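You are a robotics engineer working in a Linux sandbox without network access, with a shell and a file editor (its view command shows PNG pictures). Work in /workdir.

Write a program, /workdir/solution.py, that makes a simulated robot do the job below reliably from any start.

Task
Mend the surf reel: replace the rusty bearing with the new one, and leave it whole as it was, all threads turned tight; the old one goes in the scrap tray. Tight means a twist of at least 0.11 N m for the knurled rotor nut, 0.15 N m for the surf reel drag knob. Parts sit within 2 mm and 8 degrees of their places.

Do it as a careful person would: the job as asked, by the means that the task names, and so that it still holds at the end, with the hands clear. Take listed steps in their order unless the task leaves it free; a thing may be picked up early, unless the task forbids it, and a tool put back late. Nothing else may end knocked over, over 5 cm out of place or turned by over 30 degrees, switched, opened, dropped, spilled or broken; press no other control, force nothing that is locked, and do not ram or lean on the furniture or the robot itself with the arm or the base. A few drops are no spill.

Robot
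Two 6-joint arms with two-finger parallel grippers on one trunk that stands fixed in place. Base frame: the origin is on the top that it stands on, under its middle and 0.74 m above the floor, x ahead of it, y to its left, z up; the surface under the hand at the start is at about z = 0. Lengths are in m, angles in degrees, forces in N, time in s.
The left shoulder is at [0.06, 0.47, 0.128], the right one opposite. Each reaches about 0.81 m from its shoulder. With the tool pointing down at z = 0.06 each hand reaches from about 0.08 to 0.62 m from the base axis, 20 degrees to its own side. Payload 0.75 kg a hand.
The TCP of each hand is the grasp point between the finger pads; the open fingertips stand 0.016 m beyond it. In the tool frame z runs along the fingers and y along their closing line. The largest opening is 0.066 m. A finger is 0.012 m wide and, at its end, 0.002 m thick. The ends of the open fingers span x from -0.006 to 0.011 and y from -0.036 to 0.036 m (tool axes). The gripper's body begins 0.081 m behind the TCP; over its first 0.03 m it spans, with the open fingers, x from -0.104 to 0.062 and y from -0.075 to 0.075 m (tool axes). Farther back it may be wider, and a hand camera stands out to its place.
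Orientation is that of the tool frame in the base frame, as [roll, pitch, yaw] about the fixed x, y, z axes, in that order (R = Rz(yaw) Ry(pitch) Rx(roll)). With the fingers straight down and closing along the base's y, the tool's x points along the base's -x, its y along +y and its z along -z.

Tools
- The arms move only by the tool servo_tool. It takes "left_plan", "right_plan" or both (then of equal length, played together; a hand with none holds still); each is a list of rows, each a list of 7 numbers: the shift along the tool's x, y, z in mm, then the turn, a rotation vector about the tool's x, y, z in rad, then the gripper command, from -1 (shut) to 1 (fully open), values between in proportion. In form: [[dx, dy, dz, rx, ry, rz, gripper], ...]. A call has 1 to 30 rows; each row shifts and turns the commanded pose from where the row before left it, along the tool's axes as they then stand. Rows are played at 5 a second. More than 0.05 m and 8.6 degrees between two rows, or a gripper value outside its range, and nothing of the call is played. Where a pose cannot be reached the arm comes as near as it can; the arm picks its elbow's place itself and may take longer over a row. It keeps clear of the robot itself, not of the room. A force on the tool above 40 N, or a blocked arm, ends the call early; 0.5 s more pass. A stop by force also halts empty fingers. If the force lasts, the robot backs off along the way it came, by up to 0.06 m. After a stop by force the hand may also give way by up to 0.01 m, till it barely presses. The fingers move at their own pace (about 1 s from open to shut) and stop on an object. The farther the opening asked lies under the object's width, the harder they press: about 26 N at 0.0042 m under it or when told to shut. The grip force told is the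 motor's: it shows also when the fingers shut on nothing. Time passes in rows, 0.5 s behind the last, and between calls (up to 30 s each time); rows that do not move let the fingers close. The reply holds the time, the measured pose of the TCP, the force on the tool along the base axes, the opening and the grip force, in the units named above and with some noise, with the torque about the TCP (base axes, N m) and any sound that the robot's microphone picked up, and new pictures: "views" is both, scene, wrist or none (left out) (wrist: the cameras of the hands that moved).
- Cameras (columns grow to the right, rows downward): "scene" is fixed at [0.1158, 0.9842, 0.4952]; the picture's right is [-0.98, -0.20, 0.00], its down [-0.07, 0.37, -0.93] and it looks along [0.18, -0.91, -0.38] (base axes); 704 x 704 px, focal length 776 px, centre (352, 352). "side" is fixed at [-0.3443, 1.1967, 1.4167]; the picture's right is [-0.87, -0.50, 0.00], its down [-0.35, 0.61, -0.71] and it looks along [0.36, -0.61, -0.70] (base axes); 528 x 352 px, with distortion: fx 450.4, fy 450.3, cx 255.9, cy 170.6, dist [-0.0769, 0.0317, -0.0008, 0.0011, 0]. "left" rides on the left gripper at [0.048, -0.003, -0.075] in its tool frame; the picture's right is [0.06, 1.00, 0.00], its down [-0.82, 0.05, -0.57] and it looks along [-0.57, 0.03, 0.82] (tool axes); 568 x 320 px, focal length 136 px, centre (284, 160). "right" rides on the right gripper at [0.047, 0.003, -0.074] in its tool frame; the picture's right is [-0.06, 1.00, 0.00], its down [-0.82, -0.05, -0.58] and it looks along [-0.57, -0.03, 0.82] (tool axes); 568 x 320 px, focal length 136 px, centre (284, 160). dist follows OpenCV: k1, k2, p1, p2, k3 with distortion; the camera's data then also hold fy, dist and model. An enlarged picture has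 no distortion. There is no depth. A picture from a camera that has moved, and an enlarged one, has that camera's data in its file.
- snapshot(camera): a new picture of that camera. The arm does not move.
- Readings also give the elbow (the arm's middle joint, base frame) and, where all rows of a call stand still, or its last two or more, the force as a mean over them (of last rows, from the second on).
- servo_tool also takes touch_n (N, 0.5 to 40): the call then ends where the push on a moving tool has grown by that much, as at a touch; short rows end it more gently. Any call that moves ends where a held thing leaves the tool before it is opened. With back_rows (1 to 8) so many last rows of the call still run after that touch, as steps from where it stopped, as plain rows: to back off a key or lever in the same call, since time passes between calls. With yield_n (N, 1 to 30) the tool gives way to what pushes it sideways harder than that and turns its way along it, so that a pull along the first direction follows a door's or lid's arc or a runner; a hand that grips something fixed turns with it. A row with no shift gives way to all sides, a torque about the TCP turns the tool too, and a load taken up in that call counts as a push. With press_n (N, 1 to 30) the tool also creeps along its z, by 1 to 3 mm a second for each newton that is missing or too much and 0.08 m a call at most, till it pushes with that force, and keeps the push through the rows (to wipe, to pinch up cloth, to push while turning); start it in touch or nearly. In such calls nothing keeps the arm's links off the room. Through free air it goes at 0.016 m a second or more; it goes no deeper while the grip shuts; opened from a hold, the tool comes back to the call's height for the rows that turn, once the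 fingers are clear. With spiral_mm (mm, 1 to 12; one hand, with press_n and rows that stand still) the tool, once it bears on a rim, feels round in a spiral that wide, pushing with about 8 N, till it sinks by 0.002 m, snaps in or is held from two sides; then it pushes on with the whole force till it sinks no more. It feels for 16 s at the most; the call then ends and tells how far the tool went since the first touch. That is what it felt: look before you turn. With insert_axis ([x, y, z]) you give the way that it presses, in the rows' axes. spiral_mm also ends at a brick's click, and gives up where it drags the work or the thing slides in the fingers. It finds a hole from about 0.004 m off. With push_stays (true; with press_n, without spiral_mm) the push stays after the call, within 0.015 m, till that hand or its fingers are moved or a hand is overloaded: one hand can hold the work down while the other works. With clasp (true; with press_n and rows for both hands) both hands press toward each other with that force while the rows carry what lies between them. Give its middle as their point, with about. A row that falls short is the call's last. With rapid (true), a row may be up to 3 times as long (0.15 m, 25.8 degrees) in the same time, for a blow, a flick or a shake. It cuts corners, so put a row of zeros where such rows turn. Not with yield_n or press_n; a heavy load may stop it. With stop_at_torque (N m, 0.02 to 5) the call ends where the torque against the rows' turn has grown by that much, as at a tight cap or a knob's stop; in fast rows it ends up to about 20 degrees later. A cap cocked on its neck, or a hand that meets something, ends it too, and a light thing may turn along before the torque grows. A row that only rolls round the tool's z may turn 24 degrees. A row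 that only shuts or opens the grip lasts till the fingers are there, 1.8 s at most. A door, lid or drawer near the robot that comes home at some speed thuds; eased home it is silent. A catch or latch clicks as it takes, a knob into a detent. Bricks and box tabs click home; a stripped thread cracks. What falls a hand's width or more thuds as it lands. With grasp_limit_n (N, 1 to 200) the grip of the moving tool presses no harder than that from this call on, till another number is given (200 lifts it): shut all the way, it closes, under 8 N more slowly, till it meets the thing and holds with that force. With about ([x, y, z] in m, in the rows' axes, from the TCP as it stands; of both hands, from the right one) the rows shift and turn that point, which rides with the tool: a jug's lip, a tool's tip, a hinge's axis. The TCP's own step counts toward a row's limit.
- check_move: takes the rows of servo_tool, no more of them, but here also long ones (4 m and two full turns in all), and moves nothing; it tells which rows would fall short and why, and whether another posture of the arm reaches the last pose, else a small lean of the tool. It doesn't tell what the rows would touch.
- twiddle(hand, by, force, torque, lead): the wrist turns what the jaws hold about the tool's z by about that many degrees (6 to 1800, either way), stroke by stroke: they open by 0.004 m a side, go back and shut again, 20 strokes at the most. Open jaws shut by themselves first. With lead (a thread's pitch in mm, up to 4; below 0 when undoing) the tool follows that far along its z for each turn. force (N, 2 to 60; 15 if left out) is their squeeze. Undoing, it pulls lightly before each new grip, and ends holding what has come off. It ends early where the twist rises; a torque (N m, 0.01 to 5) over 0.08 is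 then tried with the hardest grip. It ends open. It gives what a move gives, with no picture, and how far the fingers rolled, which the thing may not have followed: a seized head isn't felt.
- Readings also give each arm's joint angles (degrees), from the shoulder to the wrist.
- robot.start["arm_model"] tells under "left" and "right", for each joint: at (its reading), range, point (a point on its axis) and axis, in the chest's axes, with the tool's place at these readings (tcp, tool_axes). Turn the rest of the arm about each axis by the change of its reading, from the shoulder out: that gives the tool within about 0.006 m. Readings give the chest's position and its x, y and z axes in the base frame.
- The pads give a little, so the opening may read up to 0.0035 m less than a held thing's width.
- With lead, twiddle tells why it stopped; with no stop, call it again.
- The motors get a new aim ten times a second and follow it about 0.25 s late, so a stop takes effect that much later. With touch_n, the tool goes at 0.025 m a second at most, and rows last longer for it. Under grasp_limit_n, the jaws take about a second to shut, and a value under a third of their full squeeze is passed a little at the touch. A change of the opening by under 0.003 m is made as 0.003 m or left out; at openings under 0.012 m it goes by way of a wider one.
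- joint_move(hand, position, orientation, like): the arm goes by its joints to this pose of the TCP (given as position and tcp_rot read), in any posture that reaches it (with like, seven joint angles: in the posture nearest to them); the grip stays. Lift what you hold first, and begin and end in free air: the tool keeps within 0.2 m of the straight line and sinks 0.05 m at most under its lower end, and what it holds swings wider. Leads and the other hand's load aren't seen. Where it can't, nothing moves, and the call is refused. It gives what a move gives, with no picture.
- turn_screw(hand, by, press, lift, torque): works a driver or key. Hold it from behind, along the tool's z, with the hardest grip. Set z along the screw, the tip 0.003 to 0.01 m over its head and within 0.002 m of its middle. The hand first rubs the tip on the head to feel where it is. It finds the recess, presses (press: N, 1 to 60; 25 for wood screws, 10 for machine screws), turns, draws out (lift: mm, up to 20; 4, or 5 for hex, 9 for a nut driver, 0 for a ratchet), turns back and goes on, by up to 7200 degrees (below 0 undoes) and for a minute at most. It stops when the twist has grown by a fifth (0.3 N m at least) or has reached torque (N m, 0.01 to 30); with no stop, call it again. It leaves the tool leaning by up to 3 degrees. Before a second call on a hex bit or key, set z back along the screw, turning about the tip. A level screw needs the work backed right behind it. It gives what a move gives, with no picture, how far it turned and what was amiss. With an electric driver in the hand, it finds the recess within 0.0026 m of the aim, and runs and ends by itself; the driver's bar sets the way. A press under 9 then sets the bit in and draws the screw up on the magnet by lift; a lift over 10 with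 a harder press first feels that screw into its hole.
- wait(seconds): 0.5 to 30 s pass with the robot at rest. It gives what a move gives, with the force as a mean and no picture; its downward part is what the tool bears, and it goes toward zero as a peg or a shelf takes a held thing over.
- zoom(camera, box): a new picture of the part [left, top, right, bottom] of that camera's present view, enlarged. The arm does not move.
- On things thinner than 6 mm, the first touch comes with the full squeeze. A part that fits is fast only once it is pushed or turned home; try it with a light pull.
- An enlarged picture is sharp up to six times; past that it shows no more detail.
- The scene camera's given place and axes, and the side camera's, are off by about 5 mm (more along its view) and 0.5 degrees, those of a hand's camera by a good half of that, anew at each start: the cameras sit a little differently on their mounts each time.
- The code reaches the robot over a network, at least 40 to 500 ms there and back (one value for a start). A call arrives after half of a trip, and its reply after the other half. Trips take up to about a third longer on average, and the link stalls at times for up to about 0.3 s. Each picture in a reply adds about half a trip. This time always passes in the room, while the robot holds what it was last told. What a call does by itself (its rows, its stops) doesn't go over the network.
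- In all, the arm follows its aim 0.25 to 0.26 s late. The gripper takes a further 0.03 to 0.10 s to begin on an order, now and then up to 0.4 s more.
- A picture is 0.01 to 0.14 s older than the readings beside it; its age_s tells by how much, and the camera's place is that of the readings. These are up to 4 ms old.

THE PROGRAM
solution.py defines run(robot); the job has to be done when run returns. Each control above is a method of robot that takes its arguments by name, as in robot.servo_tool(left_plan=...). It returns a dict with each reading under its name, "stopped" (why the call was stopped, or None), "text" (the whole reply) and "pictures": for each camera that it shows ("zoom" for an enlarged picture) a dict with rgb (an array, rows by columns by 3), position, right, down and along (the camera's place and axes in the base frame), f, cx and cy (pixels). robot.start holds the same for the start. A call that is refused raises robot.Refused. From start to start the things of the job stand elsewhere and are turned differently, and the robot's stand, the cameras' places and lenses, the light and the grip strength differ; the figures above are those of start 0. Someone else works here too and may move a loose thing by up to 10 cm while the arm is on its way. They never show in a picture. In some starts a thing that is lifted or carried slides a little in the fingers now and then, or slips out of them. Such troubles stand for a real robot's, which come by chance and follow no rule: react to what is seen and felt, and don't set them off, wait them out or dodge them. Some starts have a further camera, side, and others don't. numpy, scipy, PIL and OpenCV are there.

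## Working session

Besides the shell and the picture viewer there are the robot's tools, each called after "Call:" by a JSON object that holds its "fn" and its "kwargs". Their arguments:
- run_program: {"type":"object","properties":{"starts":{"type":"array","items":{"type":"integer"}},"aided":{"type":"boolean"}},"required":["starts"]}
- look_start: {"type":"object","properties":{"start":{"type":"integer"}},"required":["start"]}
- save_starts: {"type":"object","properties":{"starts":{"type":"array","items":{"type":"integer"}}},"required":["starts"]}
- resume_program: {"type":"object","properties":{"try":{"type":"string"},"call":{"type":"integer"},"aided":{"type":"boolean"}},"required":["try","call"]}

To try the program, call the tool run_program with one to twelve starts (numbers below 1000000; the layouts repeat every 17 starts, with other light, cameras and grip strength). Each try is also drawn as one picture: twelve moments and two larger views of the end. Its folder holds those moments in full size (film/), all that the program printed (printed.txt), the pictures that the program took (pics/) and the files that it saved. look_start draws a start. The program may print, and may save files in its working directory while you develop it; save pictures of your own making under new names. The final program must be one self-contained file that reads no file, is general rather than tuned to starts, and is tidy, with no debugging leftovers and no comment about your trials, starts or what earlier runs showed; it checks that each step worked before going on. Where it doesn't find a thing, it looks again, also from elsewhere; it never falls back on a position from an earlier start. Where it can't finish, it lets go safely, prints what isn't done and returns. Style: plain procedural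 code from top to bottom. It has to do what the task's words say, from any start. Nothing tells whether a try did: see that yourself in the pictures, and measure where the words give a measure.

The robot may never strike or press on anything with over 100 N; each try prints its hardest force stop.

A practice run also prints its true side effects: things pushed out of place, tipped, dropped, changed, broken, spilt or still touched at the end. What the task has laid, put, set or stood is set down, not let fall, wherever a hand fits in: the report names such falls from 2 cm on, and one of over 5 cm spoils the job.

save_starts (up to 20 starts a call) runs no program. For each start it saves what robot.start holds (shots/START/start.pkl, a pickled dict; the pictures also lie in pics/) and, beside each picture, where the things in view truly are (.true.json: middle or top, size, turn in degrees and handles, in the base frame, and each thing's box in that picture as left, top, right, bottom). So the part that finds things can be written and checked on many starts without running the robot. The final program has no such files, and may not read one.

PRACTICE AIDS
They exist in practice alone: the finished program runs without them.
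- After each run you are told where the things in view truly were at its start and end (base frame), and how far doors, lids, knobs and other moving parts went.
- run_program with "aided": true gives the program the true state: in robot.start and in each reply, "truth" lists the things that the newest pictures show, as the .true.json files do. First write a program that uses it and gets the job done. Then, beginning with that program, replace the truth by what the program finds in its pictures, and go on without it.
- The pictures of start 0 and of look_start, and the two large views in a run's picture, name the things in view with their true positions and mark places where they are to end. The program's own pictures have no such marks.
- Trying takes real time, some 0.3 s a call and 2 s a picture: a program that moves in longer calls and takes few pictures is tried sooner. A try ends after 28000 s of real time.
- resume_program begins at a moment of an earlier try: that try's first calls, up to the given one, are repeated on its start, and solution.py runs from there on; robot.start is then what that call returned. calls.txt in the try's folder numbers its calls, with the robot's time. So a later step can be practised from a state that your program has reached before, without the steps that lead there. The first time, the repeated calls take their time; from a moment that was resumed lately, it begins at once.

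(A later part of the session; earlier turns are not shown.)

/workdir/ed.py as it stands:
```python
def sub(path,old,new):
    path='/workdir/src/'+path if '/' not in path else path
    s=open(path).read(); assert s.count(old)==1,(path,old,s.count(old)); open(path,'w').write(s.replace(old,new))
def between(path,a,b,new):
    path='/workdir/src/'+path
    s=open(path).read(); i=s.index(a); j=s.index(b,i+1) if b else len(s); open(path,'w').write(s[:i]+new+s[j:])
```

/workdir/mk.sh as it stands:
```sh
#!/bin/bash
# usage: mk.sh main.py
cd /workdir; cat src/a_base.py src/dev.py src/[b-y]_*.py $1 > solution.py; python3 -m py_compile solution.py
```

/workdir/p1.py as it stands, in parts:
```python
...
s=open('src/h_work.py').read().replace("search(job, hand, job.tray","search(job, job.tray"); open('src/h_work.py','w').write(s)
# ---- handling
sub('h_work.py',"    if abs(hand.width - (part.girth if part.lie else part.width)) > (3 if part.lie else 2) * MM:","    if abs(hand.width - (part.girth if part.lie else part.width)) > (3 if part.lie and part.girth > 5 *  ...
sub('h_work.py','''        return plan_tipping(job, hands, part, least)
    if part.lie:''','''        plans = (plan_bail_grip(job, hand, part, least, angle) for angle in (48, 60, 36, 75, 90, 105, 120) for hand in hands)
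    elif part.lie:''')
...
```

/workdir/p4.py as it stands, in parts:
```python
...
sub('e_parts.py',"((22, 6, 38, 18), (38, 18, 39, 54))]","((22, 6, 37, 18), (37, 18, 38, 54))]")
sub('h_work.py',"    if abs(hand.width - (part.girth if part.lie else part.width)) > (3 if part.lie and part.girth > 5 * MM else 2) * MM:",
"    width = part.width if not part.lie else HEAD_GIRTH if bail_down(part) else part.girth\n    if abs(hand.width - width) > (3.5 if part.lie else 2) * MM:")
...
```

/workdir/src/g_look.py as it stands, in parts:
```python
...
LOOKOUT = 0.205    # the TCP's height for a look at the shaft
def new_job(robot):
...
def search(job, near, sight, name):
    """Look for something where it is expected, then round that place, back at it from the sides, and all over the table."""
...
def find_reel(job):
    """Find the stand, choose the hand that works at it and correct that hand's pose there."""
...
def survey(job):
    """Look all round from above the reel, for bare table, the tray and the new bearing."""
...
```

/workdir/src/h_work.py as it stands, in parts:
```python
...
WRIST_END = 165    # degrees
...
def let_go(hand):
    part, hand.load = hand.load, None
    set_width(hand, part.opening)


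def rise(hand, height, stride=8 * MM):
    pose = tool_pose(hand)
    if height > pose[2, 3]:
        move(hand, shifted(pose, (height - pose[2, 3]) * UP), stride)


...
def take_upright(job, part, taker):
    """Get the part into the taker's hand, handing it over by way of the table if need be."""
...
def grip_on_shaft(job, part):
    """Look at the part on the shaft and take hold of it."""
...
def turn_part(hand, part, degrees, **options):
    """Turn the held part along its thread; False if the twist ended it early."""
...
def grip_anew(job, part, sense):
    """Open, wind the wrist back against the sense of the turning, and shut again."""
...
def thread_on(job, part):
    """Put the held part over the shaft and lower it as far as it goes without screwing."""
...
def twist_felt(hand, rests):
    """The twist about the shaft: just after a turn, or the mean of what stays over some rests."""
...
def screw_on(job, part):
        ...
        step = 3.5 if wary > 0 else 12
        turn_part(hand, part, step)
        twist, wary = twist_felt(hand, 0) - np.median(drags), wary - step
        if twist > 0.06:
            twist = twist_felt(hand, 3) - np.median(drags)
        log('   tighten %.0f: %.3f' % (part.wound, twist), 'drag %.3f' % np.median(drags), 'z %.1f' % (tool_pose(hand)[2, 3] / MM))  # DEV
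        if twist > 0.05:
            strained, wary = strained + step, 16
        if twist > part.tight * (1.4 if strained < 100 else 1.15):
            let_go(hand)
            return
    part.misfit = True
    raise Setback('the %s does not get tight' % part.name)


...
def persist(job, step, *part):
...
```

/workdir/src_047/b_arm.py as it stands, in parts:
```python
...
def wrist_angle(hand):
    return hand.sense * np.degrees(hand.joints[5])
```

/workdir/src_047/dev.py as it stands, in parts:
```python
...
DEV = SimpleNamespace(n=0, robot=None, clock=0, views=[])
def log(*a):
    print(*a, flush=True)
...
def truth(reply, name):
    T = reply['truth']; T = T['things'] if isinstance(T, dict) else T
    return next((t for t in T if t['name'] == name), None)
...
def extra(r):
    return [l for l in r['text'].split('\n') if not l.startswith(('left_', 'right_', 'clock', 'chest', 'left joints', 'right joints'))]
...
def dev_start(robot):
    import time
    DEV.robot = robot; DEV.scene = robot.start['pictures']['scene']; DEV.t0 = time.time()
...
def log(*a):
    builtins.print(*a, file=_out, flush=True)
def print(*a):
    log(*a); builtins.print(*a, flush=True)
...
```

Call:
{"fn": "run_program", "kwargs": {"starts": [103,109], "aided": true}}

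```text
start 103: the program ran to its end; ended at 1035 s after 1054 calls; force stops 0; side effects: none; picture: runs/049_start103/film.png
truly, at the start (base frame, m): new bearing middle [0.482, -0.169, 0.005], turned 61.0 degrees; reel rotor middle [0.275, -0.18, 0.114], turned -90.0 degrees; surf reel spool middle [0.29, -0.18, 0.141], turned -90.0 degrees; surf reel drag knob middle [0.29, -0.18, 0.169], turned -90.0 degrees; scrap top [0.29, 0.01, 0.004], turned -90.0 degrees; yellow ferrule cap middle [0.345, 0.56, 0.009], turned 90.0 degrees; winding check middle [0.245, 0.56, 0.005], turned -90.0 degrees; tapered fore grip middle [0.375, 0.63, 0.017], turned -90.0 degrees; red lock nut middle [0.245, 0.63, 0.007], turned 90.0 degrees; reel seat middle [0.375, 0.7, 0.037], turned -90.0 degrees
truly, at the end (base frame, m): new bearing middle [0.482, -0.169, 0.005], turned 61.0 degrees; reel rotor middle [0.275, -0.18, 0.114], turned -90.0 degrees; surf reel spool middle [0.291, -0.18, 0.141], turned 52.0 degrees; surf reel drag knob middle [0.29, -0.18, 0.169], turned 75.0 degrees; scrap top [0.29, 0.01, 0.004], turned -90.0 degrees; scrap tray middle [0.29, 0.01, 0.012], turned -90.0 degrees; yellow ferrule cap middle [0.345, 0.56, 0.009], turned 90.0 degrees; winding check middle [0.245, 0.56, 0.005], turned -90.0 degrees; tapered fore grip middle [0.375, 0.63, 0.017], turned -90.0 degrees; red lock nut middle [0.245, 0.63, 0.007], turned 90.0 degrees; reel seat middle [0.375, 0.7, 0.037], turned -90.0 degrees; leaflet middle [0.541, 0.131, 0.133], turned -89.0 degrees
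first drag knob -95/-93:8 -99/-96:11 -103/-100:14 -107/-103:16 -110/-107:20 -114/-110:23 -117/-114:25 -121/-117:25 -125/-121:30
again drag knob -30/-120:3 -34/-117:2 -38/-118:3 -42/-118:2 -46/-118:2 -50/-119:0 -54/-119:2 -58/-120:1 -62/-121:4 -66/-122:1 -70/-123:2 -74/-124:2 -78/-125:1 -82/-127:1 -86/-128:5 -90/-130:4 -93/-132:4 -97/-135:6 -101/-138:9 -105/-141:12 -108/-144:14 -112/-148:17 -116/-152:22 -119/-155:24 -123/-159:26 -126/-162:29 -130/-165:32
Trying again: stopped in row 5 (right hand): the held thing left the tool; the commanded pose is now the measured one
first rotor nut -90/-105:23 -90/-105:27
again rotor nut 17/-105:3 12/-105:2 8/-105:5 4/-105:4 0/-105:4 -4/-105:3 -8/-105:2 -12/-105:3 -16/-105:5 -20/-105:4 -24/-105:3 -28/-105:3 -32/-105:3 -36/-105:5 -40/-105:3 -44/-105:5 -48/-105:5 -52/-105:3 -56/-105:4 -60/-105:4 -64/-105:4 -68/-105:9 -72/-105:12 -75/-105:15 -79/-105:17 -83/-105:19 -87/-105:21 -90/-105:29 -90/-105:26 -90/-105:21 -90/-105:18 -90/-105:16 -90/-105:32
last knob -58/-165:2 -62/-165:4 -66/-165:3 -70/-165:2 -74/-165:2 -78/-165:5 -82/-165:4 -86/-165:1 -90/-165:3 -94/-165:2 -98/-165:5 -102/-165:1 -106/-165:3 -110/-165:4 -114/-165:2 -118/-165:3 -122/-165:2 -126/-165:2 -130/-165:4 -134/-165:2 -138/-167:1 -142/-169:5 -145/-171:8 -150/-175:6 -153/-178:8 -157/178:7 -161/174:7 -165/170:8 -169/166:10 -173/162:11 -177/158:9 179/154:13 175/151:12 171/147:12 167/143:14 164/139:13 159/135:15 156/131:15 151/127:14 148/123:17 144/119:17 140/115:17 136/112:19 132/108:20 128/104:19 125/101:21 121/96:22 117/93:24 113/89:24 109/85:26 106/82:28 102/78:31 98/74:31 95/71:31 91/67:32 88/64:35 84/61:33 81/58:33 78/55:34 75/52:38

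start 109: the program ran to its end; ended at 1092 s after 1149 calls; force stops 0; side effects: none; picture: runs/049_start109/film.png
truly, at the start (base frame, m): new bearing middle [0.425, -0.065, 0.005], turned 69.0 degrees; reel rotor middle [0.275, 0.02, 0.114], turned -90.0 degrees; surf reel spool middle [0.29, 0.02, 0.141], turned -90.0 degrees; surf reel drag knob middle [0.29, 0.02, 0.169], turned -90.0 degrees; scrap top [0.29, 0.21, 0.004], turned -90.0 degrees; scrap tray middle [0.29, 0.21, 0.012], turned -90.0 degrees; leaflet middle [0.508, 0.323, 0.133], turned -104.0 degrees
truly, at the end (base frame, m): new bearing middle [0.425, -0.065, 0.005], turned 69.0 degrees; reel rotor middle [0.275, 0.02, 0.114], turned -90.0 degrees; surf reel spool middle [0.29, 0.02, 0.141], turned 30.0 degrees; surf reel drag knob middle [0.29, 0.02, 0.169], turned 48.0 degrees; scrap top [0.29, 0.21, 0.004], turned -90.0 degrees; scrap tray middle [0.29, 0.21, 0.012], turned -90.0 degrees; leaflet middle [0.508, 0.323, 0.133], turned -104.0 degrees
first drag knob -94/-93:8 -98/-96:9 -102/-99:13 -106/-103:17 -109/-107:19 -113/-110:22 -116/-113:23 -120/-117:28
again drag knob -17/-116:4 -21/-116:0 -25/-116:4 -29/-117:2 -33/-117:4 -37/-117:3 -41/-118:3 -45/-118:3 -49/-119:4 -53/-119:4 -58/-120:2 -61/-121:5 -65/-122:1 -69/-123:3 -73/-124:4 -77/-126:4 -81/-127:4 -85/-129:3 -89/-131:7 -93/-133:6 -97/-136:10 -100/-139:9 -104/-143:14 -108/-147:16 -111/-150:18 -115/-154:20 -119/-157:26 -122/-161:27 -125/-164:29 -129/-167:31 -132/-170:35
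Trying again: stopped in row 9 (left hand): the held thing left the tool; the commanded pose is now the measured one
first rotor nut -90/172:16 -90/172:19 -90/172:21 -90/172:28
again rotor nut 16/172:1 12/172:5 8/172:3 4/172:3 0/172:3 -4/172:2 -8/172:2 -12/172:4 -16/172:2 -20/172:3 -24/172:2 -28/172:2 -32/172:4 -36/172:1 -40/172:5 -45/172:4 -49/172:3 -53/172:2 -57/172:1 -61/172:2 -65/172:5 -69/172:6 -73/172:10 -76/172:13 -80/172:18 -84/172:19 -88/172:21 -90/172:26 -90/172:21 -90/172:14 -90/172:14 -90/172:16 -90/172:24 -90/172:20 -90/172:14 -90/172:23 -90/172:30
last knob -59/171:5 -63/171:2 -68/171:3 -72/171:3 -75/171:6 -79/171:2 -83/171:4 -87/171:4 -91/171:2 -95/171:4 -100/171:2 -104/171:2 -107/171:4 -111/171:2 -116/171:4 -119/171:3 -123/171:3 -127/171:2 -131/171:2 -135/171:1 -139/171:3 -143/171:4 -147/171:1 -151/171:1 -156/171:3 -159/171:4 -163/171:4 -167/169:5 -171/167:6 -175/165:5 -179/161:7 178/158:7 173/154:6 169/150:11 165/146:7 162/142:8 158/138:12 154/134:10 150/130:12 146/126:12 142/122:13 138/119:11 134/114:15 130/111:14 126/107:16 122/103:15 118/99:17 115/95:17 110/91:20 107/88:20 103/84:20 99/80:20 95/76:22 91/72:23 88/69:23 84/65:25 80/61:27 76/58:25 73/54:28 69/50:31 66/47:31 62/43:34 59/41:32 56/38:32 53/35:33 51/32:32 48/30:36
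```

```bash
cd /workdir && cat > y5.py <<'EOF'
def probe(job, part, name, upto, limit, tag, step=4):
    h = job.worker; out = []; last = None; total = 0; yaw = None
    for k in range(limit):
        if np.sign(step) * wrist_angle(h) > WRIST_END - 12: grip_anew(job, part, np.sign(step))
        turn_part(h, part, step)
        tw = twist_felt(h, 3 if step == 4 else 1)
        z = h.robot.snapshot(camera=h.name); t = truth(z, name); s = truth(z, 'surf reel spool')
        key = (t['centre'][2], t['foot_top_z'], s['centre'][2], s['foot_top_z'])
        if key != last: out.append('%s' % (key,)); last = key
        out.append('%s:%d' % (t and int(t['yaw']), 100 * tw))
        if 'heard' in h.reply['text']: out.append('HEARD ' + str(extra(h.reply)))
        if tw > upto: break
    print(tag, ' '.join(out))
def run(robot):
    dev_start(robot); job = new_job(robot); P = job.parts; DEV.job = job
    find_reel(job); survey(job); h = job.worker
    part, name = P.knob, 'surf reel drag knob'
    grip_on_shaft(job, part)
    probe(job, part, name, 9, 42, 'loosen', -9)
    let_go(h); rise(h, LOOKOUT)
    for p in (P.knob, P.spool): persist(job, take_off, p)
    if robot.start['pictures']['scene']['position'][0] != 0: persist(job, take_off, P.washer); persist(job, put_on, P.washer)
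    persist(job, put_on, P.spool)
    take_upright(job, part, h); thread_on(job, part)
    while part.wound < 1050:
        grip_anew(job, part, 1); turn_part(h, part, min(WRIST_END - wrist_angle(h), 1051 - part.wound))
    grip_anew(job, part, 1)
    probe(job, part, name, .1, 60, 'down', 9)
    probe(job, part, name, .7, 80, 'tighten')
    let_go(h); rise(h, LOOKOUT)
EOF
./mk.sh y5.py
```

```text
(no output)
```

Call:
{"fn": "run_program", "kwargs": {"starts": [103], "aided": true}}

```text
start 103: the program crashed; ended at 814 s after 844 calls; force stops 0; side effects: sr knob is still touched; picture: runs/050_start103/film.png
truly, at the start (base frame, m): new bearing middle [0.482, -0.169, 0.005], turned 61.0 degrees; reel rotor middle [0.275, -0.18, 0.114], turned -90.0 degrees; surf reel spool middle [0.29, -0.18, 0.141], turned -90.0 degrees; surf reel drag knob middle [0.29, -0.18, 0.169], turned -90.0 degrees; scrap top [0.29, 0.01, 0.004], turned -90.0 degrees; yellow ferrule cap middle [0.345, 0.56, 0.009], turned 90.0 degrees; winding check middle [0.245, 0.56, 0.005], turned -90.0 degrees; tapered fore grip middle [0.375, 0.63, 0.017], turned -90.0 degrees; red lock nut middle [0.245, 0.63, 0.007], turned 90.0 degrees; reel seat middle [0.375, 0.7, 0.037], turned -90.0 degrees
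truly, at the end (base frame, m): new bearing middle [0.482, -0.169, 0.005], turned 61.0 degrees; reel rotor middle [0.275, -0.18, 0.114], turned -90.0 degrees; surf reel spool middle [0.29, -0.179, 0.141], turned 110.0 degrees; surf reel drag knob middle [0.29, -0.18, 0.169], turned 45.0 degrees; scrap top [0.29, 0.01, 0.004], turned -90.0 degrees; scrap tray middle [0.29, 0.01, 0.012], turned -90.0 degrees; yellow ferrule cap middle [0.345, 0.56, 0.009], turned 90.0 degrees; winding check middle [0.245, 0.56, 0.005], turned -90.0 degrees; tapered fore grip middle [0.375, 0.63, 0.017], turned -90.0 degrees; red lock nut middle [0.245, 0.63, 0.007], turned 90.0 degrees; leaflet middle [0.541, 0.131, 0.133], turned -89.0 degrees; reel seat middle [0.375, 0.7, 0.037], turned -90.0 degrees
loosen (0.169, [0.16, 0.178], 0.141, [0.117, 0.165]) -84:-2 -75:-1 -66:-5 -57:-8 (0.169, [0.16, 0.178], 0.141, [0.117, 0.166]) -48:-2 (0.169, [0.16, 0.178], 0.142, [0.117, 0.166]) -39:-4 (0.169, [0.16, 0.178], 0.142, [0.118, 0.166]) -30:-1 -20:-2 -12:-3 -2:-6 6:-6 15:-1 24:-7 33:-4 42:-6 51:0 60:-2 69:-3 78:-2 87:-2 96:-3 (0.17, [0.161, 0.179], 0.142, [0.118, 0.166]) 105:-7 114:0 123:-8 132:-5 141:-4 150:-5 159:-5 168:-2 177:0 -174:-5 -165:-9 -156:-4 -147:-1 -138:-4 -129:-5 -120:-1 -111:-4 -102:-1 -93:1 -84:-5 -75:-4
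down (0.17, [0.161, 0.179], 0.142, [0.118, 0.166]) -73:2 -82:4 -91:6 -100:6 -109:5 -118:2 -127:2 -136:1 -145:6 -154:5 -163:4 -172:4 179:6 170:4 161:5 152:3 143:3 134:3 125:2 116:-1 107:4 98:5 89:4 80:2 71:4 62:3 53:0 44:1 35:1 26:3 17:5 8:4 -1:1 -10:1 -19:4 -28:5 (0.169, [0.16, 0.178], 0.142, [0.118, 0.166]) -37:5 -46:6 -56:4 -64:4 -73:5 -82:3 -91:8 -100:3 -109:2 -118:4 -127:3 -136:5 -144:5 -153:12
Traceback (most recent call last):
  File "solution.py", line 2275, in run
    probe(job, part, name, .7, 80, 'tighten')
    ~~~~~^^^^^^^^^^^^^^^^^^^^^^^^^^^^^^^^^^^^
  File "solution.py", line 2252, in probe
    tw = twist_felt(h, 3 if step == 4 else 1)
  File "solution.py", line 2063, in twist_felt
    play(hand, still(hand))
    ~~~~^^^^^^^^^^^^^^^^^^^
  File "solution.py", line 268, in play
    raise Setback('the %s slipped out' % hand.load.name)
<run_path>.Setback: the drag knob slipped out
```

```bash
cd /workdir; grep "twists" runs/050_start103/log.txt | tail -48 | python3 -c "
import sys,numpy as np
print([int(100*np.mean(eval(l.split('twists')[1]))) for l in sys.stdin])"; tail -3 runs/050_start103/calls.txt | cut -c1-300; for s in 100 101 102 103 104 105 106 107 108 109 110 111; do echo -n "$s: "; sed -n '/^=== square up/,/^=== put on the spool/p' runs/048_start$s/log.txt | grep "T knurled\|T reel rotor" | awk '{printf "%s %s | ", $3, $(NF-1)}'; echo; done; grep -h "shut on drag knob" runs/048_start1*/log.txt | sed 's/.* w //' | awk '{print $2}' | sort -n | uniq -c | tr '\n' ' '
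```

```text
[3, 5, 5, 12, 5, 8, 7, 9, 8, 11, 9, 12, 13, 12, 13, 13, 14, 15, 17, 16, 16, 18, 18, 21, 23, 23, 26, 28, 26, 29, 28, 31, 33, 35, 36, 36, 36, 36, 38, 38, 37, 38, 41, 40, 41, 43, 46, 48]
842 812.1 s snapshot
843 813.0 s servo_tool
844 813.8 s servo_tool
100: rotor -12.0 | rotor 52.0 | rotor -92.0 | rotor 52.0 | 
101: rotor -91.0 | rotor 5.0 | rotor -91.0 | rotor 5.0 | 
102: rotor -91.0 | rotor -62.0 | rotor -91.0 | rotor -62.0 | 
103: rotor -92.0 | rotor -56.0 | rotor -92.0 | rotor -56.0 | 
104: rotor -89.0 | rotor 59.0 | rotor -89.0 | rotor 59.0 | 
105: rotor -90.0 | rotor 43.0 | rotor -90.0 | rotor 43.0 | 
106: rotor -90.0 | rotor 58.0 | rotor -90.0 | rotor 58.0 | 
107: rotor 35.0 | rotor 3.0 | rotor -91.0 | rotor 3.0 | 
108: rotor -89.0 | rotor -77.0 | rotor -89.0 | rotor -77.0 | 
109: rotor -89.0 | rotor 57.0 | rotor -89.0 | rotor 57.0 | 
110: rotor -91.0 | rotor 40.0 | rotor -91.0 | rotor 40.0 | 
111: rotor -90.0 | rotor 41.0 | rotor -90.0 | rotor 41.0 | 
      1 24.2       1 30.0       1 30.4       1 30.5       4 30.6       5 30.7      10 30.8       8 30.9       7 31.0       7 31.1       2 31.2       4 31.3       3 31.4       3 31.5       1 31.6       4 31.7       3 31.8       2 31.9       3 32.0       4 32.1       2 32.3       3 32.4       6 32.5       7 32.6      13 32.7      14 32.8      22 32.9      14 33.0      19 33.1      18 33.2      15 33.3       9 33.4       2 33.5       3 33.6       2 33.7       1 33.9 
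```

```bash
cd /workdir && python3 - <<'EOF'
from ed import *
sub('h_work.py', "part.tight * (1.4 if strained < 100 else 1.15)", "part.tight * (1.8 if strained < 140 else 1.3)")
EOF
python3 - <<'EOF'
import glob,re
for f in sorted(glob.glob('/workdir/runs/0[345]*/log.txt')):
    L=open(f).read().split('\n'); step=''; last=None; drop=-99
    for i,l in enumerate(L):
        if l.startswith('==='): step=l[4:34].split('   ')[0]
        if l.startswith('DROP'): drop=i
        if l.startswith('shut on'): last=re.search(r'shut on (.*) t (\S+) p \[(.*?)\]',l).groups()
        if l.startswith('STOPPED') and 'left the tool' in l and i-drop>6 and last:
            m=re.search(r't (\S+) p \[(.*?)\]',l); nxt=next((x for x in L[i:] if x.startswith(('FOUND','SET DOWN','SEATED','Giving'))),'')
            print(f.split('/')[3],last[0],'| grip z',last[2].split()[-1],'dt %.0f'%(float(m[1])-float(last[1])),'at',[round(float(v)) for v in m[2].split()],'|',re.sub(r'\s+',' ',nxt.replace('namespace','').replace('np.float64',''))[:70])
EOF
```

```text
039_start1 spool | grip z 173.3 dt 13 at [330, -302, 249] | Giving up: the spool is not to be found. Not done: take off the spool,
039_start5 shim washer | grip z 154.8 dt 6 at [148, 184, 251] | SET DOWN rotor nut left [0.32 0.19 0. ]
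040_start0 shim washer | grip z 154.8 dt 12 at [323, 190, 100] | SET DOWN rotor nut left [0.17 0.27 0. ]
040_start10 rotor nut | grip z 149.9 dt 21 at [420, -210, 117] | Giving up: the rotor nut is not to be found. Not done: take off the ro
040_start14 shim washer | grip z 13.7 dt 6 at [249, -279, 245] | SEATED shim washer [ 0.0076 -0.1519 137.6156] 137.57793877949774 None 
040_start8 rotor nut | grip z 149.9 dt 16 at [222, -252, 253] | SET DOWN rotor right [ 0.43 -0.28 0. ]
040_start8 rotor | grip z 124.5 dt 14 at [430, -278, 65] | SET DOWN rusty bearing right [0.1863 0.109 0.004 ]
040_start8 drag knob | grip z 32.5 dt 6 at [316, -170, 227] | Giving up: the hands have no room for the drag knob. Not done: put on 
042_start1 shim washer | grip z 153.6 dt 8 at [292, -284, 237] | FOUND shim washer [ 0.2956 -0.2959 -0.0007] None
042_start1 shim washer | grip z 17.3 dt 12 at [375, -294, 101] | FOUND shim washer [ 0.3516 -0.2834 -0.0006] None
042_start12 drag knob | grip z 26.3 dt 15 at [385, -244, 89] | FOUND drag knob [ 0.3431 -0.3034 -0.001 ] (tilt=147, way=(80.7))
044_start18 shim washer | grip z 17.6 dt 5 at [164, -190, 152] | FOUND shim washer [ 0.1694 -0.1908 -0.0009] None
044_start19 new bearing | grip z 15.9 dt 5 at [250, -122, 159] | FOUND new bearing [ 0.2599 -0.1502 0.0006] None
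045_start1 shim washer | grip z 154.5 dt 12 at [379, -270, 247] | FOUND shim washer [ 0.3643 -0.2333 0.0003] None
045_start12 rotor | grip z 81.8 dt 9 at [461, -380, 256] | FOUND rotor [ 0.5197 -0.4753 -0.0038] (tilt=93, way=(270.0))
046_start1 rotor | grip z 52.9 dt 1 at [252, -582, 62] | FOUND rotor [ 0.2236 -0.558 -0.004 ] (tilt=61, way=(270.0))
046_start1 rotor | grip z 48.6 dt 1 at [269, -546, 57] | FOUND rotor [ 0.2264 -0.5241 0. ] (tilt=61, way=(-76.8))
048_start102 drag knob | grip z 192.9 dt 12 at [189, 128, 249] | FOUND drag knob [0.1316 0.1394 0. ] (tilt=147, way=(9.3))
048_start104 rotor | grip z 124.2 dt 5 at [241, 21, 219] | SET DOWN rotor left [0.26 0.36 0. ]
048_start104 new bearing | grip z 16. dt 2 at [250, -123, 26] | FOUND new bearing [ 0.2488 -0.1227 0.0005] None
049_start103 drag knob | grip z 192.8 dt 18 at [391, -341, 51] | FOUND drag knob [ 0.392 -0.3423 -0.0003] None
049_start109 spool | grip z 170.3 dt 10 at [190, 260, 140] | FOUND spool [ 0.1219 0.2313 -0.0001] None
```

```bash
cd /workdir && ./mk.sh y2.py
```

```text
(no output)
```

Call:
{"fn": "run_program", "kwargs": {"starts": [200,201,202,203,204,205,206,207,208,209,210,211], "aided": true}}

```text
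start 200: the program ran to its end; ended at 1470 s after 1059 calls; force stops 0; side effects: sr worn was dropped, not set down; picture: runs/051_start200/film.png
truly, at the start (base frame, m): new bearing middle [0.235, 0.0, 0.005], turned -27.0 degrees; reel rotor middle [0.225, -0.08, 0.114], turned -90.0 degrees; surf reel spool middle [0.24, -0.08, 0.141], turned -90.0 degrees; surf reel drag knob middle [0.24, -0.08, 0.169], turned -90.0 degrees; scrap top [0.24, 0.11, 0.004], turned -90.0 degrees; leaflet middle [0.492, 0.064, 0.133], turned -83.0 degrees; scrap tray middle [0.24, 0.11, 0.012], turned -90.0 degrees
truly, at the end (base frame, m): new bearing middle [0.24, -0.08, 0.086], turned -27.0 degrees; reel rotor middle [0.225, -0.08, 0.114], turned -90.0 degrees; surf reel spool middle [0.239, -0.08, 0.141], turned -70.0 degrees; surf reel drag knob middle [0.24, -0.08, 0.169], turned 120.0 degrees; rusty bearing middle [0.213, 0.147, 0.016], turned 134.0 degrees; scrap top [0.24, 0.109, 0.004], turned -90.0 degrees; yellow ferrule cap middle [0.295, 0.66, 0.009], turned 90.0 degrees; winding check middle [0.195, 0.66, 0.005], turned -90.0 degrees; tapered fore grip middle [0.325, 0.73, 0.017], turned -90.0 degrees
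Trying again: the spool slipped out
Trying again: stopped in row 1 (right hand): the held thing left the tool; the commanded pose is now the measured one
Trying again: the rotor nut slipped out
Trying again: the rotor slipped out
Trying again: the rusty bearing slipped out
Trying again: the spool slipped out
The reel is mended.

start 201: the program ran to its end; ended at 2578 s after 1644 calls; force stops 2, the hardest at 48 N; side effects: none; picture: runs/051_start201/film.png
truly, at the start (base frame, m): new bearing middle [0.11, -0.193, 0.005], turned 26.0 degrees; reel rotor middle [0.175, 0.02, 0.114], turned -90.0 degrees; surf reel spool middle [0.19, 0.02, 0.141], turned -90.0 degrees; surf reel drag knob middle [0.19, 0.02, 0.169], turned -90.0 degrees; scrap top [0.19, 0.21, 0.004], turned -90.0 degrees; leaflet middle [0.402, 0.313, 0.133], turned -93.0 degrees; scrap tray middle [0.19, 0.21, 0.012], turned -90.0 degrees
truly, at the end (base frame, m): new bearing middle [0.19, 0.02, 0.086], turned 81.0 degrees; reel rotor middle [0.175, 0.019, 0.114], turned -89.0 degrees; surf reel spool middle [0.191, 0.02, 0.141], turned -59.0 degrees; surf reel drag knob middle [0.19, 0.02, 0.169], turned -171.0 degrees; rusty bearing middle [0.189, 0.212, 0.009], turned -8.0 degrees; scrap top [0.19, 0.21, 0.004], turned -90.0 degrees; leaflet middle [0.402, 0.313, 0.133], turned -93.0 degrees; scrap tray middle [0.19, 0.21, 0.012], turned -90.0 degrees
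Trying again: the spool slipped out
Trying again: the shim washer slipped out
Trying again: the new bearing is not where it was
Trying again: stopped in row 12 (right hand): the force on the tool passed its limit at 48 N (the readings are from after the stop); the commanded pose is now the measured one
Trying again: the rotor nut slipped out
Trying again: the rotor nut slipped out
Trying again: stopped in row 7 (right hand): the held thing left the tool; the commanded pose is now the measured one
Trying again: stopped in row 7 (right hand): the held thing left the tool; the commanded pose is now the measured one
Trying again: stopped in row 5 (right hand): the held thing left the tool; the commanded pose is now the measured one
Trying again: stopped in row 1 (right hand): the held thing left the tool; the commanded pose is now the measured one
Trying again: stopped in row 5 (right hand): the held thing left the tool; the commanded pose is now the measured one
Trying again: stopped in row 7 (right hand): the held thing left the tool; the commanded pose is now the measured one
Trying again: the drag knob has slid in the fingers
Trying again: stopped in row 6 (right hand): the held thing left the tool; the commanded pose is now the measured one
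Trying again: stopped in row 3 (right hand): the force on the tool passed its limit at 40 N (the readings are from after the stop); the commanded pose is now the measured one
The reel is mended.

start 202: the program ran to its end; ended at 1350 s after 994 calls; force stops 0; side effects: none; picture: runs/051_start202/film.png
truly, at the start (base frame, m): new bearing middle [0.196, -0.172, 0.005], turned -51.0 degrees; reel rotor middle [0.175, 0.02, 0.114], turned -90.0 degrees; surf reel spool middle [0.19, 0.02, 0.141], turned -90.0 degrees; surf reel drag knob middle [0.19, 0.02, 0.169], turned -90.0 degrees; scrap top [0.19, 0.21, 0.004], turned -90.0 degrees; scrap tray middle [0.19, 0.21, 0.012], turned -90.0 degrees; leaflet middle [0.414, 0.419, 0.133], turned -107.0 degrees
truly, at the end (base frame, m): new bearing middle [0.19, 0.02, 0.086], turned -36.0 degrees; reel rotor middle [0.175, 0.02, 0.114], turned -91.0 degrees; surf reel spool middle [0.19, 0.021, 0.141], turned 154.0 degrees; surf reel drag knob middle [0.19, 0.02, 0.169], turned 92.0 degrees; rusty bearing middle [0.188, 0.213, 0.009], turned 105.0 degrees; scrap top [0.19, 0.21, 0.004], turned -90.0 degrees; leaflet middle [0.414, 0.419, 0.133], turned -107.0 degrees; scrap tray middle [0.19, 0.21, 0.012], turned -90.0 degrees
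The reel is mended.

start 203: the program ran to its end; ended at 1898 s after 1135 calls; force stops 0; side effects: none; picture: runs/051_start203/film.png
truly, at the start (base frame, m): new bearing middle [0.122, -0.27, 0.005], turned 77.0 degrees; reel rotor middle [0.175, -0.03, 0.114], turned -90.0 degrees; surf reel spool middle [0.19, -0.03, 0.141], turned -90.0 degrees; surf reel drag knob middle [0.19, -0.03, 0.169], turned -90.0 degrees; scrap top [0.19, 0.16, 0.004], turned -90.0 degrees; leaflet middle [0.439, 0.343, 0.133], turned -92.0 degrees; yellow ferrule cap middle [0.245, 0.71, 0.009], turned 90.0 degrees; tapered fore grip middle [0.275, 0.78, 0.017], turned -90.0 degrees
truly, at the end (base frame, m): new bearing middle [0.19, -0.03, 0.086], turned 74.0 degrees; reel rotor middle [0.175, -0.031, 0.114], turned -90.0 degrees; surf reel spool middle [0.19, -0.03, 0.141], turned 165.0 degrees; surf reel drag knob middle [0.19, -0.03, 0.169], turned 32.0 degrees; rusty bearing middle [0.186, 0.159, 0.009], turned -177.0 degrees; scrap top [0.19, 0.16, 0.004], turned -90.0 degrees; leaflet middle [0.439, 0.343, 0.133], turned -92.0 degrees
Trying again: the shim washer slipped out
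Trying again: the drag knob slipped out
The reel is mended.

start 204: the program ran to its end; ended at 1570 s after 1156 calls; force stops 0; side effects: none; picture: runs/051_start204/film.png
truly, at the start (base frame, m): new bearing middle [0.229, -0.115, 0.005], turned 141.0 degrees; reel rotor middle [0.225, 0.02, 0.114], turned -90.0 degrees; surf reel spool middle [0.24, 0.02, 0.141], turned -90.0 degrees; surf reel drag knob middle [0.24, 0.02, 0.169], turned -90.0 degrees; scrap top [0.24, 0.21, 0.004], turned -90.0 degrees; scrap tray middle [0.24, 0.21, 0.012], turned -90.0 degrees; leaflet middle [0.529, 0.33, 0.133], turned -96.0 degrees
truly, at the end (base frame, m): new bearing middle [0.24, 0.02, 0.086], turned 93.0 degrees; reel rotor middle [0.226, 0.021, 0.114], turned -92.0 degrees; surf reel spool middle [0.24, 0.021, 0.141], turned 157.0 degrees; surf reel drag knob middle [0.24, 0.02, 0.169], turned 116.0 degrees; rusty bearing middle [0.243, 0.206, 0.009], turned -177.0 degrees; scrap top [0.24, 0.21, 0.004], turned -90.0 degrees; leaflet middle [0.53, 0.33, 0.133], turned -96.0 degrees; scrap tray middle [0.24, 0.21, 0.012], turned -90.0 degrees
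Trying again: the drag knob slipped out
Trying again: the rotor nut slipped out
Trying again: the shim washer slipped out
The reel is mended.

start 205: the program ran to its end; ended at 1664 s after 1154 calls; force stops 0; side effects: sr worn was dropped, not set down; picture: runs/051_start205/film.png
truly, at the start (base frame, m): new bearing middle [0.482, -0.169, 0.005], turned 61.0 degrees; reel rotor middle [0.275, -0.18, 0.114], turned -90.0 degrees; surf reel spool middle [0.29, -0.18, 0.141], turned -90.0 degrees; surf reel drag knob middle [0.29, -0.18, 0.169], turned -90.0 degrees; scrap top [0.29, 0.01, 0.004], turned -90.0 degrees; yellow ferrule cap middle [0.345, 0.56, 0.009], turned 90.0 degrees; winding check middle [0.245, 0.56, 0.005], turned -90.0 degrees; tapered fore grip middle [0.375, 0.63, 0.017], turned -90.0 degrees; red lock nut middle [0.245, 0.63, 0.007], turned 90.0 degrees; reel seat middle [0.375, 0.7, 0.037], turned -90.0 degrees
truly, at the end (base frame, m): new bearing middle [0.29, -0.179, 0.086], turned 64.0 degrees; reel rotor middle [0.275, -0.18, 0.114], turned -91.0 degrees; surf reel spool middle [0.29, -0.179, 0.141], turned 107.0 degrees; surf reel drag knob middle [0.29, -0.18, 0.169], turned 105.0 degrees; rusty bearing middle [0.282, 0.007, 0.009], turned -16.0 degrees; scrap top [0.29, 0.012, 0.004], turned -90.0 degrees; yellow ferrule cap middle [0.345, 0.56, 0.009], turned 90.0 degrees; winding check middle [0.245, 0.56, 0.005], turned -90.0 degrees; tapered fore grip middle [0.375, 0.63, 0.017], turned -90.0 degrees; red lock nut middle [0.245, 0.63, 0.007], turned 90.0 degrees; reel seat middle [0.375, 0.7, 0.037], turned -90.0 degrees; leaflet middle [0.541, 0.131, 0.133], turned -89.0 degrees
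Trying again: the shim washer slipped out
Trying again: the rusty bearing slipped out
Trying again: the rusty bearing slipped out
Trying again: the rusty bearing slipped out
Trying again: the spool is not where it was
The reel is mended.

start 206: the program ran to its end; ended at 2528 s after 1674 calls; force stops 0; side effects: none; picture: runs/051_start206/film.png
truly, at the start (base frame, m): new bearing middle [0.253, -0.124, 0.005], turned 154.0 degrees; reel rotor middle [0.225, 0.02, 0.114], turned -90.0 degrees; surf reel spool middle [0.24, 0.02, 0.141], turned -90.0 degrees; surf reel drag knob middle [0.24, 0.02, 0.169], turned -90.0 degrees; scrap top [0.24, 0.21, 0.004], turned -90.0 degrees; scrap tray middle [0.24, 0.21, 0.012], turned -90.0 degrees; leaflet middle [0.496, 0.337, 0.133], turned -93.0 degrees
truly, at the end (base frame, m): new bearing middle [0.24, 0.02, 0.086], turned 137.0 degrees; reel rotor middle [0.225, 0.02, 0.114], turned -89.0 degrees; red shim washer middle [0.652, -0.423, 0.002], turned 150.0 degrees; surf reel spool middle [0.242, 0.325, 0.024], turned -87.0 degrees; knurled rotor nut middle [0.24, 0.02, 0.129], turned 53.0 degrees; surf reel drag knob middle [0.14, 0.182, 0.009], turned -28.0 degrees; rusty bearing middle [0.245, 0.208, 0.009], turned -176.0 degrees; scrap top [0.24, 0.21, 0.004], turned -90.0 degrees; leaflet middle [0.496, 0.337, 0.133], turned -93.0 degrees; scrap tray middle [0.24, 0.21, 0.012], turned -90.0 degrees
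Trying again: the shim washer slipped out
Trying again: the shim washer slipped out
Trying again: the shim washer slipped out
Trying again: the shim washer slipped out
Trying again: the hands have no room for the shim washer
Trying again: the shim washer is not where it was
Trying again: the hands have no room for the shim washer
Trying again: the hands have no room for the shim washer
Trying again: the hands have no room for the shim washer
Trying again: the hands have no room for the shim washer
Trying again: the hands have no room for the shim washer
Giving up: it went wrong too often. Not done: put on the shim washer, put on the spool, put on the drag knob.

start 207: the program ran to its end; ended at 1544 s after 1184 calls; force stops 0; side effects: none; picture: runs/051_start207/film.png
truly, at the start (base frame, m): new bearing middle [0.354, -0.172, 0.005], turned 168.0 degrees; reel rotor middle [0.275, -0.08, 0.114], turned -90.0 degrees; surf reel spool middle [0.29, -0.08, 0.141], turned -90.0 degrees; surf reel drag knob middle [0.29, -0.08, 0.169], turned -90.0 degrees; scrap top [0.29, 0.11, 0.004], turned -90.0 degrees; yellow ferrule cap middle [0.345, 0.66, 0.009], turned 90.0 degrees; winding check middle [0.245, 0.66, 0.005], turned -90.0 degrees; tapered fore grip middle [0.375, 0.73, 0.017], turned -90.0 degrees; red lock nut middle [0.245, 0.73, 0.007], turned 90.0 degrees; scrap tray middle [0.29, 0.11, 0.012], turned -90.0 degrees
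truly, at the end (base frame, m): new bearing middle [0.29, -0.08, 0.086], turned -24.0 degrees; reel rotor middle [0.276, -0.08, 0.114], turned -87.0 degrees; surf reel spool middle [0.29, -0.079, 0.141], turned 150.0 degrees; surf reel drag knob middle [0.29, -0.08, 0.169], turned -25.0 degrees; rusty bearing middle [0.282, 0.116, 0.009], turned -95.0 degrees; scrap top [0.29, 0.111, 0.004], turned -90.0 degrees; winding check middle [0.245, 0.66, 0.005], turned -90.0 degrees
Trying again: stopped in row 5 (right hand): the held thing left the tool; the commanded pose is now the measured one
Trying again: the shim washer slipped out
Trying again: stopped in row 4 (right hand): the held thing left the tool; the commanded pose is now the measured one
Trying again: the drag knob slipped out
The reel is mended.

start 208: the program ran to its end; ended at 1439 s after 785 calls; force stops 0; side effects: none; picture: runs/051_start208/film.png
truly, at the start (base frame, m): new bearing middle [0.34, 0.004, 0.005], turned -77.0 degrees; reel rotor middle [0.275, -0.08, 0.114], turned -90.0 degrees; surf reel spool middle [0.29, -0.08, 0.141], turned -90.0 degrees; surf reel drag knob middle [0.29, -0.08, 0.169], turned -90.0 degrees; scrap top [0.29, 0.11, 0.004], turned -90.0 degrees; yellow ferrule cap middle [0.345, 0.66, 0.009], turned 90.0 degrees; winding check middle [0.245, 0.66, 0.005], turned -90.0 degrees; scrap tray middle [0.29, 0.11, 0.012], turned -90.0 degrees; tapered fore grip middle [0.375, 0.73, 0.017], turned -90.0 degrees; red lock nut middle [0.245, 0.73, 0.007], turned 90.0 degrees; reel seat middle [0.375, 0.8, 0.037], turned -90.0 degrees
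truly, at the end (base frame, m): new bearing middle [0.29, -0.08, 0.086], turned -80.0 degrees; reel rotor middle [0.491, -0.636, 0.038], turned -98.0 degrees; red shim washer middle [0.385, -0.168, 0.002], turned 106.0 degrees; surf reel spool middle [0.283, -0.226, 0.024], turned -44.0 degrees; knurled rotor nut middle [0.154, -0.178, 0.005], turned -169.0 degrees; surf reel drag knob middle [0.376, -0.249, 0.009], turned -90.0 degrees; rusty bearing middle [0.284, 0.111, 0.009], turned -91.0 degrees; scrap top [0.29, 0.11, 0.004], turned -90.0 degrees; yellow ferrule cap middle [0.345, 0.66, 0.009], turned 90.0 degrees; winding check middle [0.245, 0.66, 0.005], turned -90.0 degrees; tapered fore grip middle [0.375, 0.73, 0.017], turned -90.0 degrees; red lock nut middle [0.245, 0.73, 0.007], turned 90.0 degrees
Trying again: stopped in row 4 (right hand): the held thing left the tool; the commanded pose is now the measured one
Trying again: the rotor slipped out
Giving up: the rotor is not to be found. Not done: put on the rotor, put on the rotor nut, square up the rotor, put on the shim washer, put on the spool, put on the drag knob.

start 209: the program ran to its end; ended at 2247 s after 1374 calls; force stops 0; side effects: none; picture: runs/051_start209/film.png
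truly, at the start (base frame, m): new bearing middle [0.367, -0.12, 0.005], turned -133.0 degrees; reel rotor middle [0.225, 0.02, 0.114], turned -90.0 degrees; surf reel spool middle [0.24, 0.02, 0.141], turned -90.0 degrees; surf reel drag knob middle [0.24, 0.02, 0.169], turned -90.0 degrees; scrap top [0.24, 0.21, 0.004], turned -90.0 degrees; leaflet middle [0.513, 0.241, 0.133], turned -73.0 degrees; scrap tray middle [0.24, 0.21, 0.012], turned -90.0 degrees
truly, at the end (base frame, m): new bearing middle [0.24, 0.02, 0.086], turned 81.0 degrees; reel rotor middle [0.226, 0.021, 0.114], turned -91.0 degrees; surf reel spool middle [0.24, 0.02, 0.141], turned 149.0 degrees; surf reel drag knob middle [0.24, 0.02, 0.169], turned -71.0 degrees; rusty bearing middle [0.237, 0.215, 0.009], turned 179.0 degrees; scrap top [0.239, 0.21, 0.004], turned -91.0 degrees; leaflet middle [0.513, 0.241, 0.133], turned -73.0 degrees; scrap tray middle [0.239, 0.21, 0.012], turned -91.0 degrees
Trying again: the drag knob slipped out
Trying again: the rotor nut slipped out
Trying again: the arm fell short
The reel is mended.

start 210: the program ran to its end; ended at 2051 s after 1237 calls; force stops 0; side effects: none; picture: runs/051_start210/film.png
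truly, at the start (base frame, m): new bearing middle [0.116, -0.021, 0.005], turned 87.0 degrees; reel rotor middle [0.275, -0.08, 0.114], turned -90.0 degrees; surf reel spool middle [0.29, -0.08, 0.141], turned -90.0 degrees; surf reel drag knob middle [0.29, -0.08, 0.169], turned -90.0 degrees; scrap top [0.29, 0.11, 0.004], turned -90.0 degrees; scrap tray middle [0.29, 0.11, 0.012], turned -90.0 degrees; leaflet middle [0.547, 0.097, 0.133], turned -86.0 degrees
truly, at the end (base frame, m): new bearing middle [0.116, -0.021, 0.005], turned 87.0 degrees; reel rotor middle [0.454, -0.257, 0.038], turned 8.0 degrees; red shim washer middle [0.262, -0.236, 0.002], turned 77.0 degrees; surf reel spool middle [0.422, -0.597, 0.024], turned 178.0 degrees; knurled rotor nut middle [0.162, -0.174, 0.005], turned -171.0 degrees; surf reel drag knob middle [0.439, -0.204, 0.01], turned -98.0 degrees; rusty bearing middle [0.283, 0.112, 0.009], turned 117.0 degrees; scrap top [0.29, 0.108, 0.004], turned -90.0 degrees; yellow ferrule cap middle [0.345, 0.66, 0.009], turned 90.0 degrees; winding check middle [0.245, 0.66, 0.005], turned -90.0 degrees; tapered fore grip middle [0.375, 0.73, 0.017], turned -90.0 degrees; red lock nut middle [0.245, 0.73, 0.007], turned 90.0 degrees
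Trying again: the drag knob slipped out
Trying again: the spool slipped out
Trying again: the rotor slipped out
Trying again: the rusty bearing slipped out
Giving up: the spool is not to be found. Not done: have the spool at hand, have the shim washer at hand, have the rotor nut at hand, put on the new bearing, put on the rotor, put on the rotor nut, square up the rotor, put on the shim washer, put on the spool, put on the drag knob.

start 211: the program ran to its end; ended at 2678 s after 1373 calls; force stops 0; side effects: none; picture: runs/051_start211/film.png
truly, at the start (base frame, m): new bearing middle [0.425, -0.065, 0.005], turned 69.0 degrees; reel rotor middle [0.275, 0.02, 0.114], turned -90.0 degrees; surf reel spool middle [0.29, 0.02, 0.141], turned -90.0 degrees; surf reel drag knob middle [0.29, 0.02, 0.169], turned -90.0 degrees; scrap top [0.29, 0.21, 0.004], turned -90.0 degrees; scrap tray middle [0.29, 0.21, 0.012], turned -90.0 degrees; leaflet middle [0.508, 0.323, 0.133], turned -104.0 degrees
truly, at the end (base frame, m): new bearing middle [0.425, -0.065, 0.005], turned 69.0 degrees; reel rotor middle [0.484, -0.163, 0.038], turned 154.0 degrees; red shim washer middle [0.133, 0.149, 0.002], turned -119.0 degrees; surf reel spool middle [0.261, -0.04, 0.037], turned -40.0 degrees; knurled rotor nut middle [0.205, 0.248, 0.005], turned 129.0 degrees; surf reel drag knob middle [0.194, 0.177, 0.009], turned -29.0 degrees; rusty bearing middle [0.292, 0.222, 0.009], turned -179.0 degrees; scrap top [0.293, 0.222, 0.004], turned -92.0 degrees; leaflet middle [0.508, 0.323, 0.133], turned -104.0 degrees; scrap tray middle [0.293, 0.222, 0.012], turned -92.0 degrees
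Trying again: the spool slipped out
Trying again: the rotor slipped out
Giving up: the spool is not to be found. Not done: have the spool at hand, have the shim washer at hand, have the rotor nut at hand, put on the new bearing, put on the rotor, put on the rotor nut, square up the rotor, put on the shim washer, put on the spool, put on the drag knob.
```

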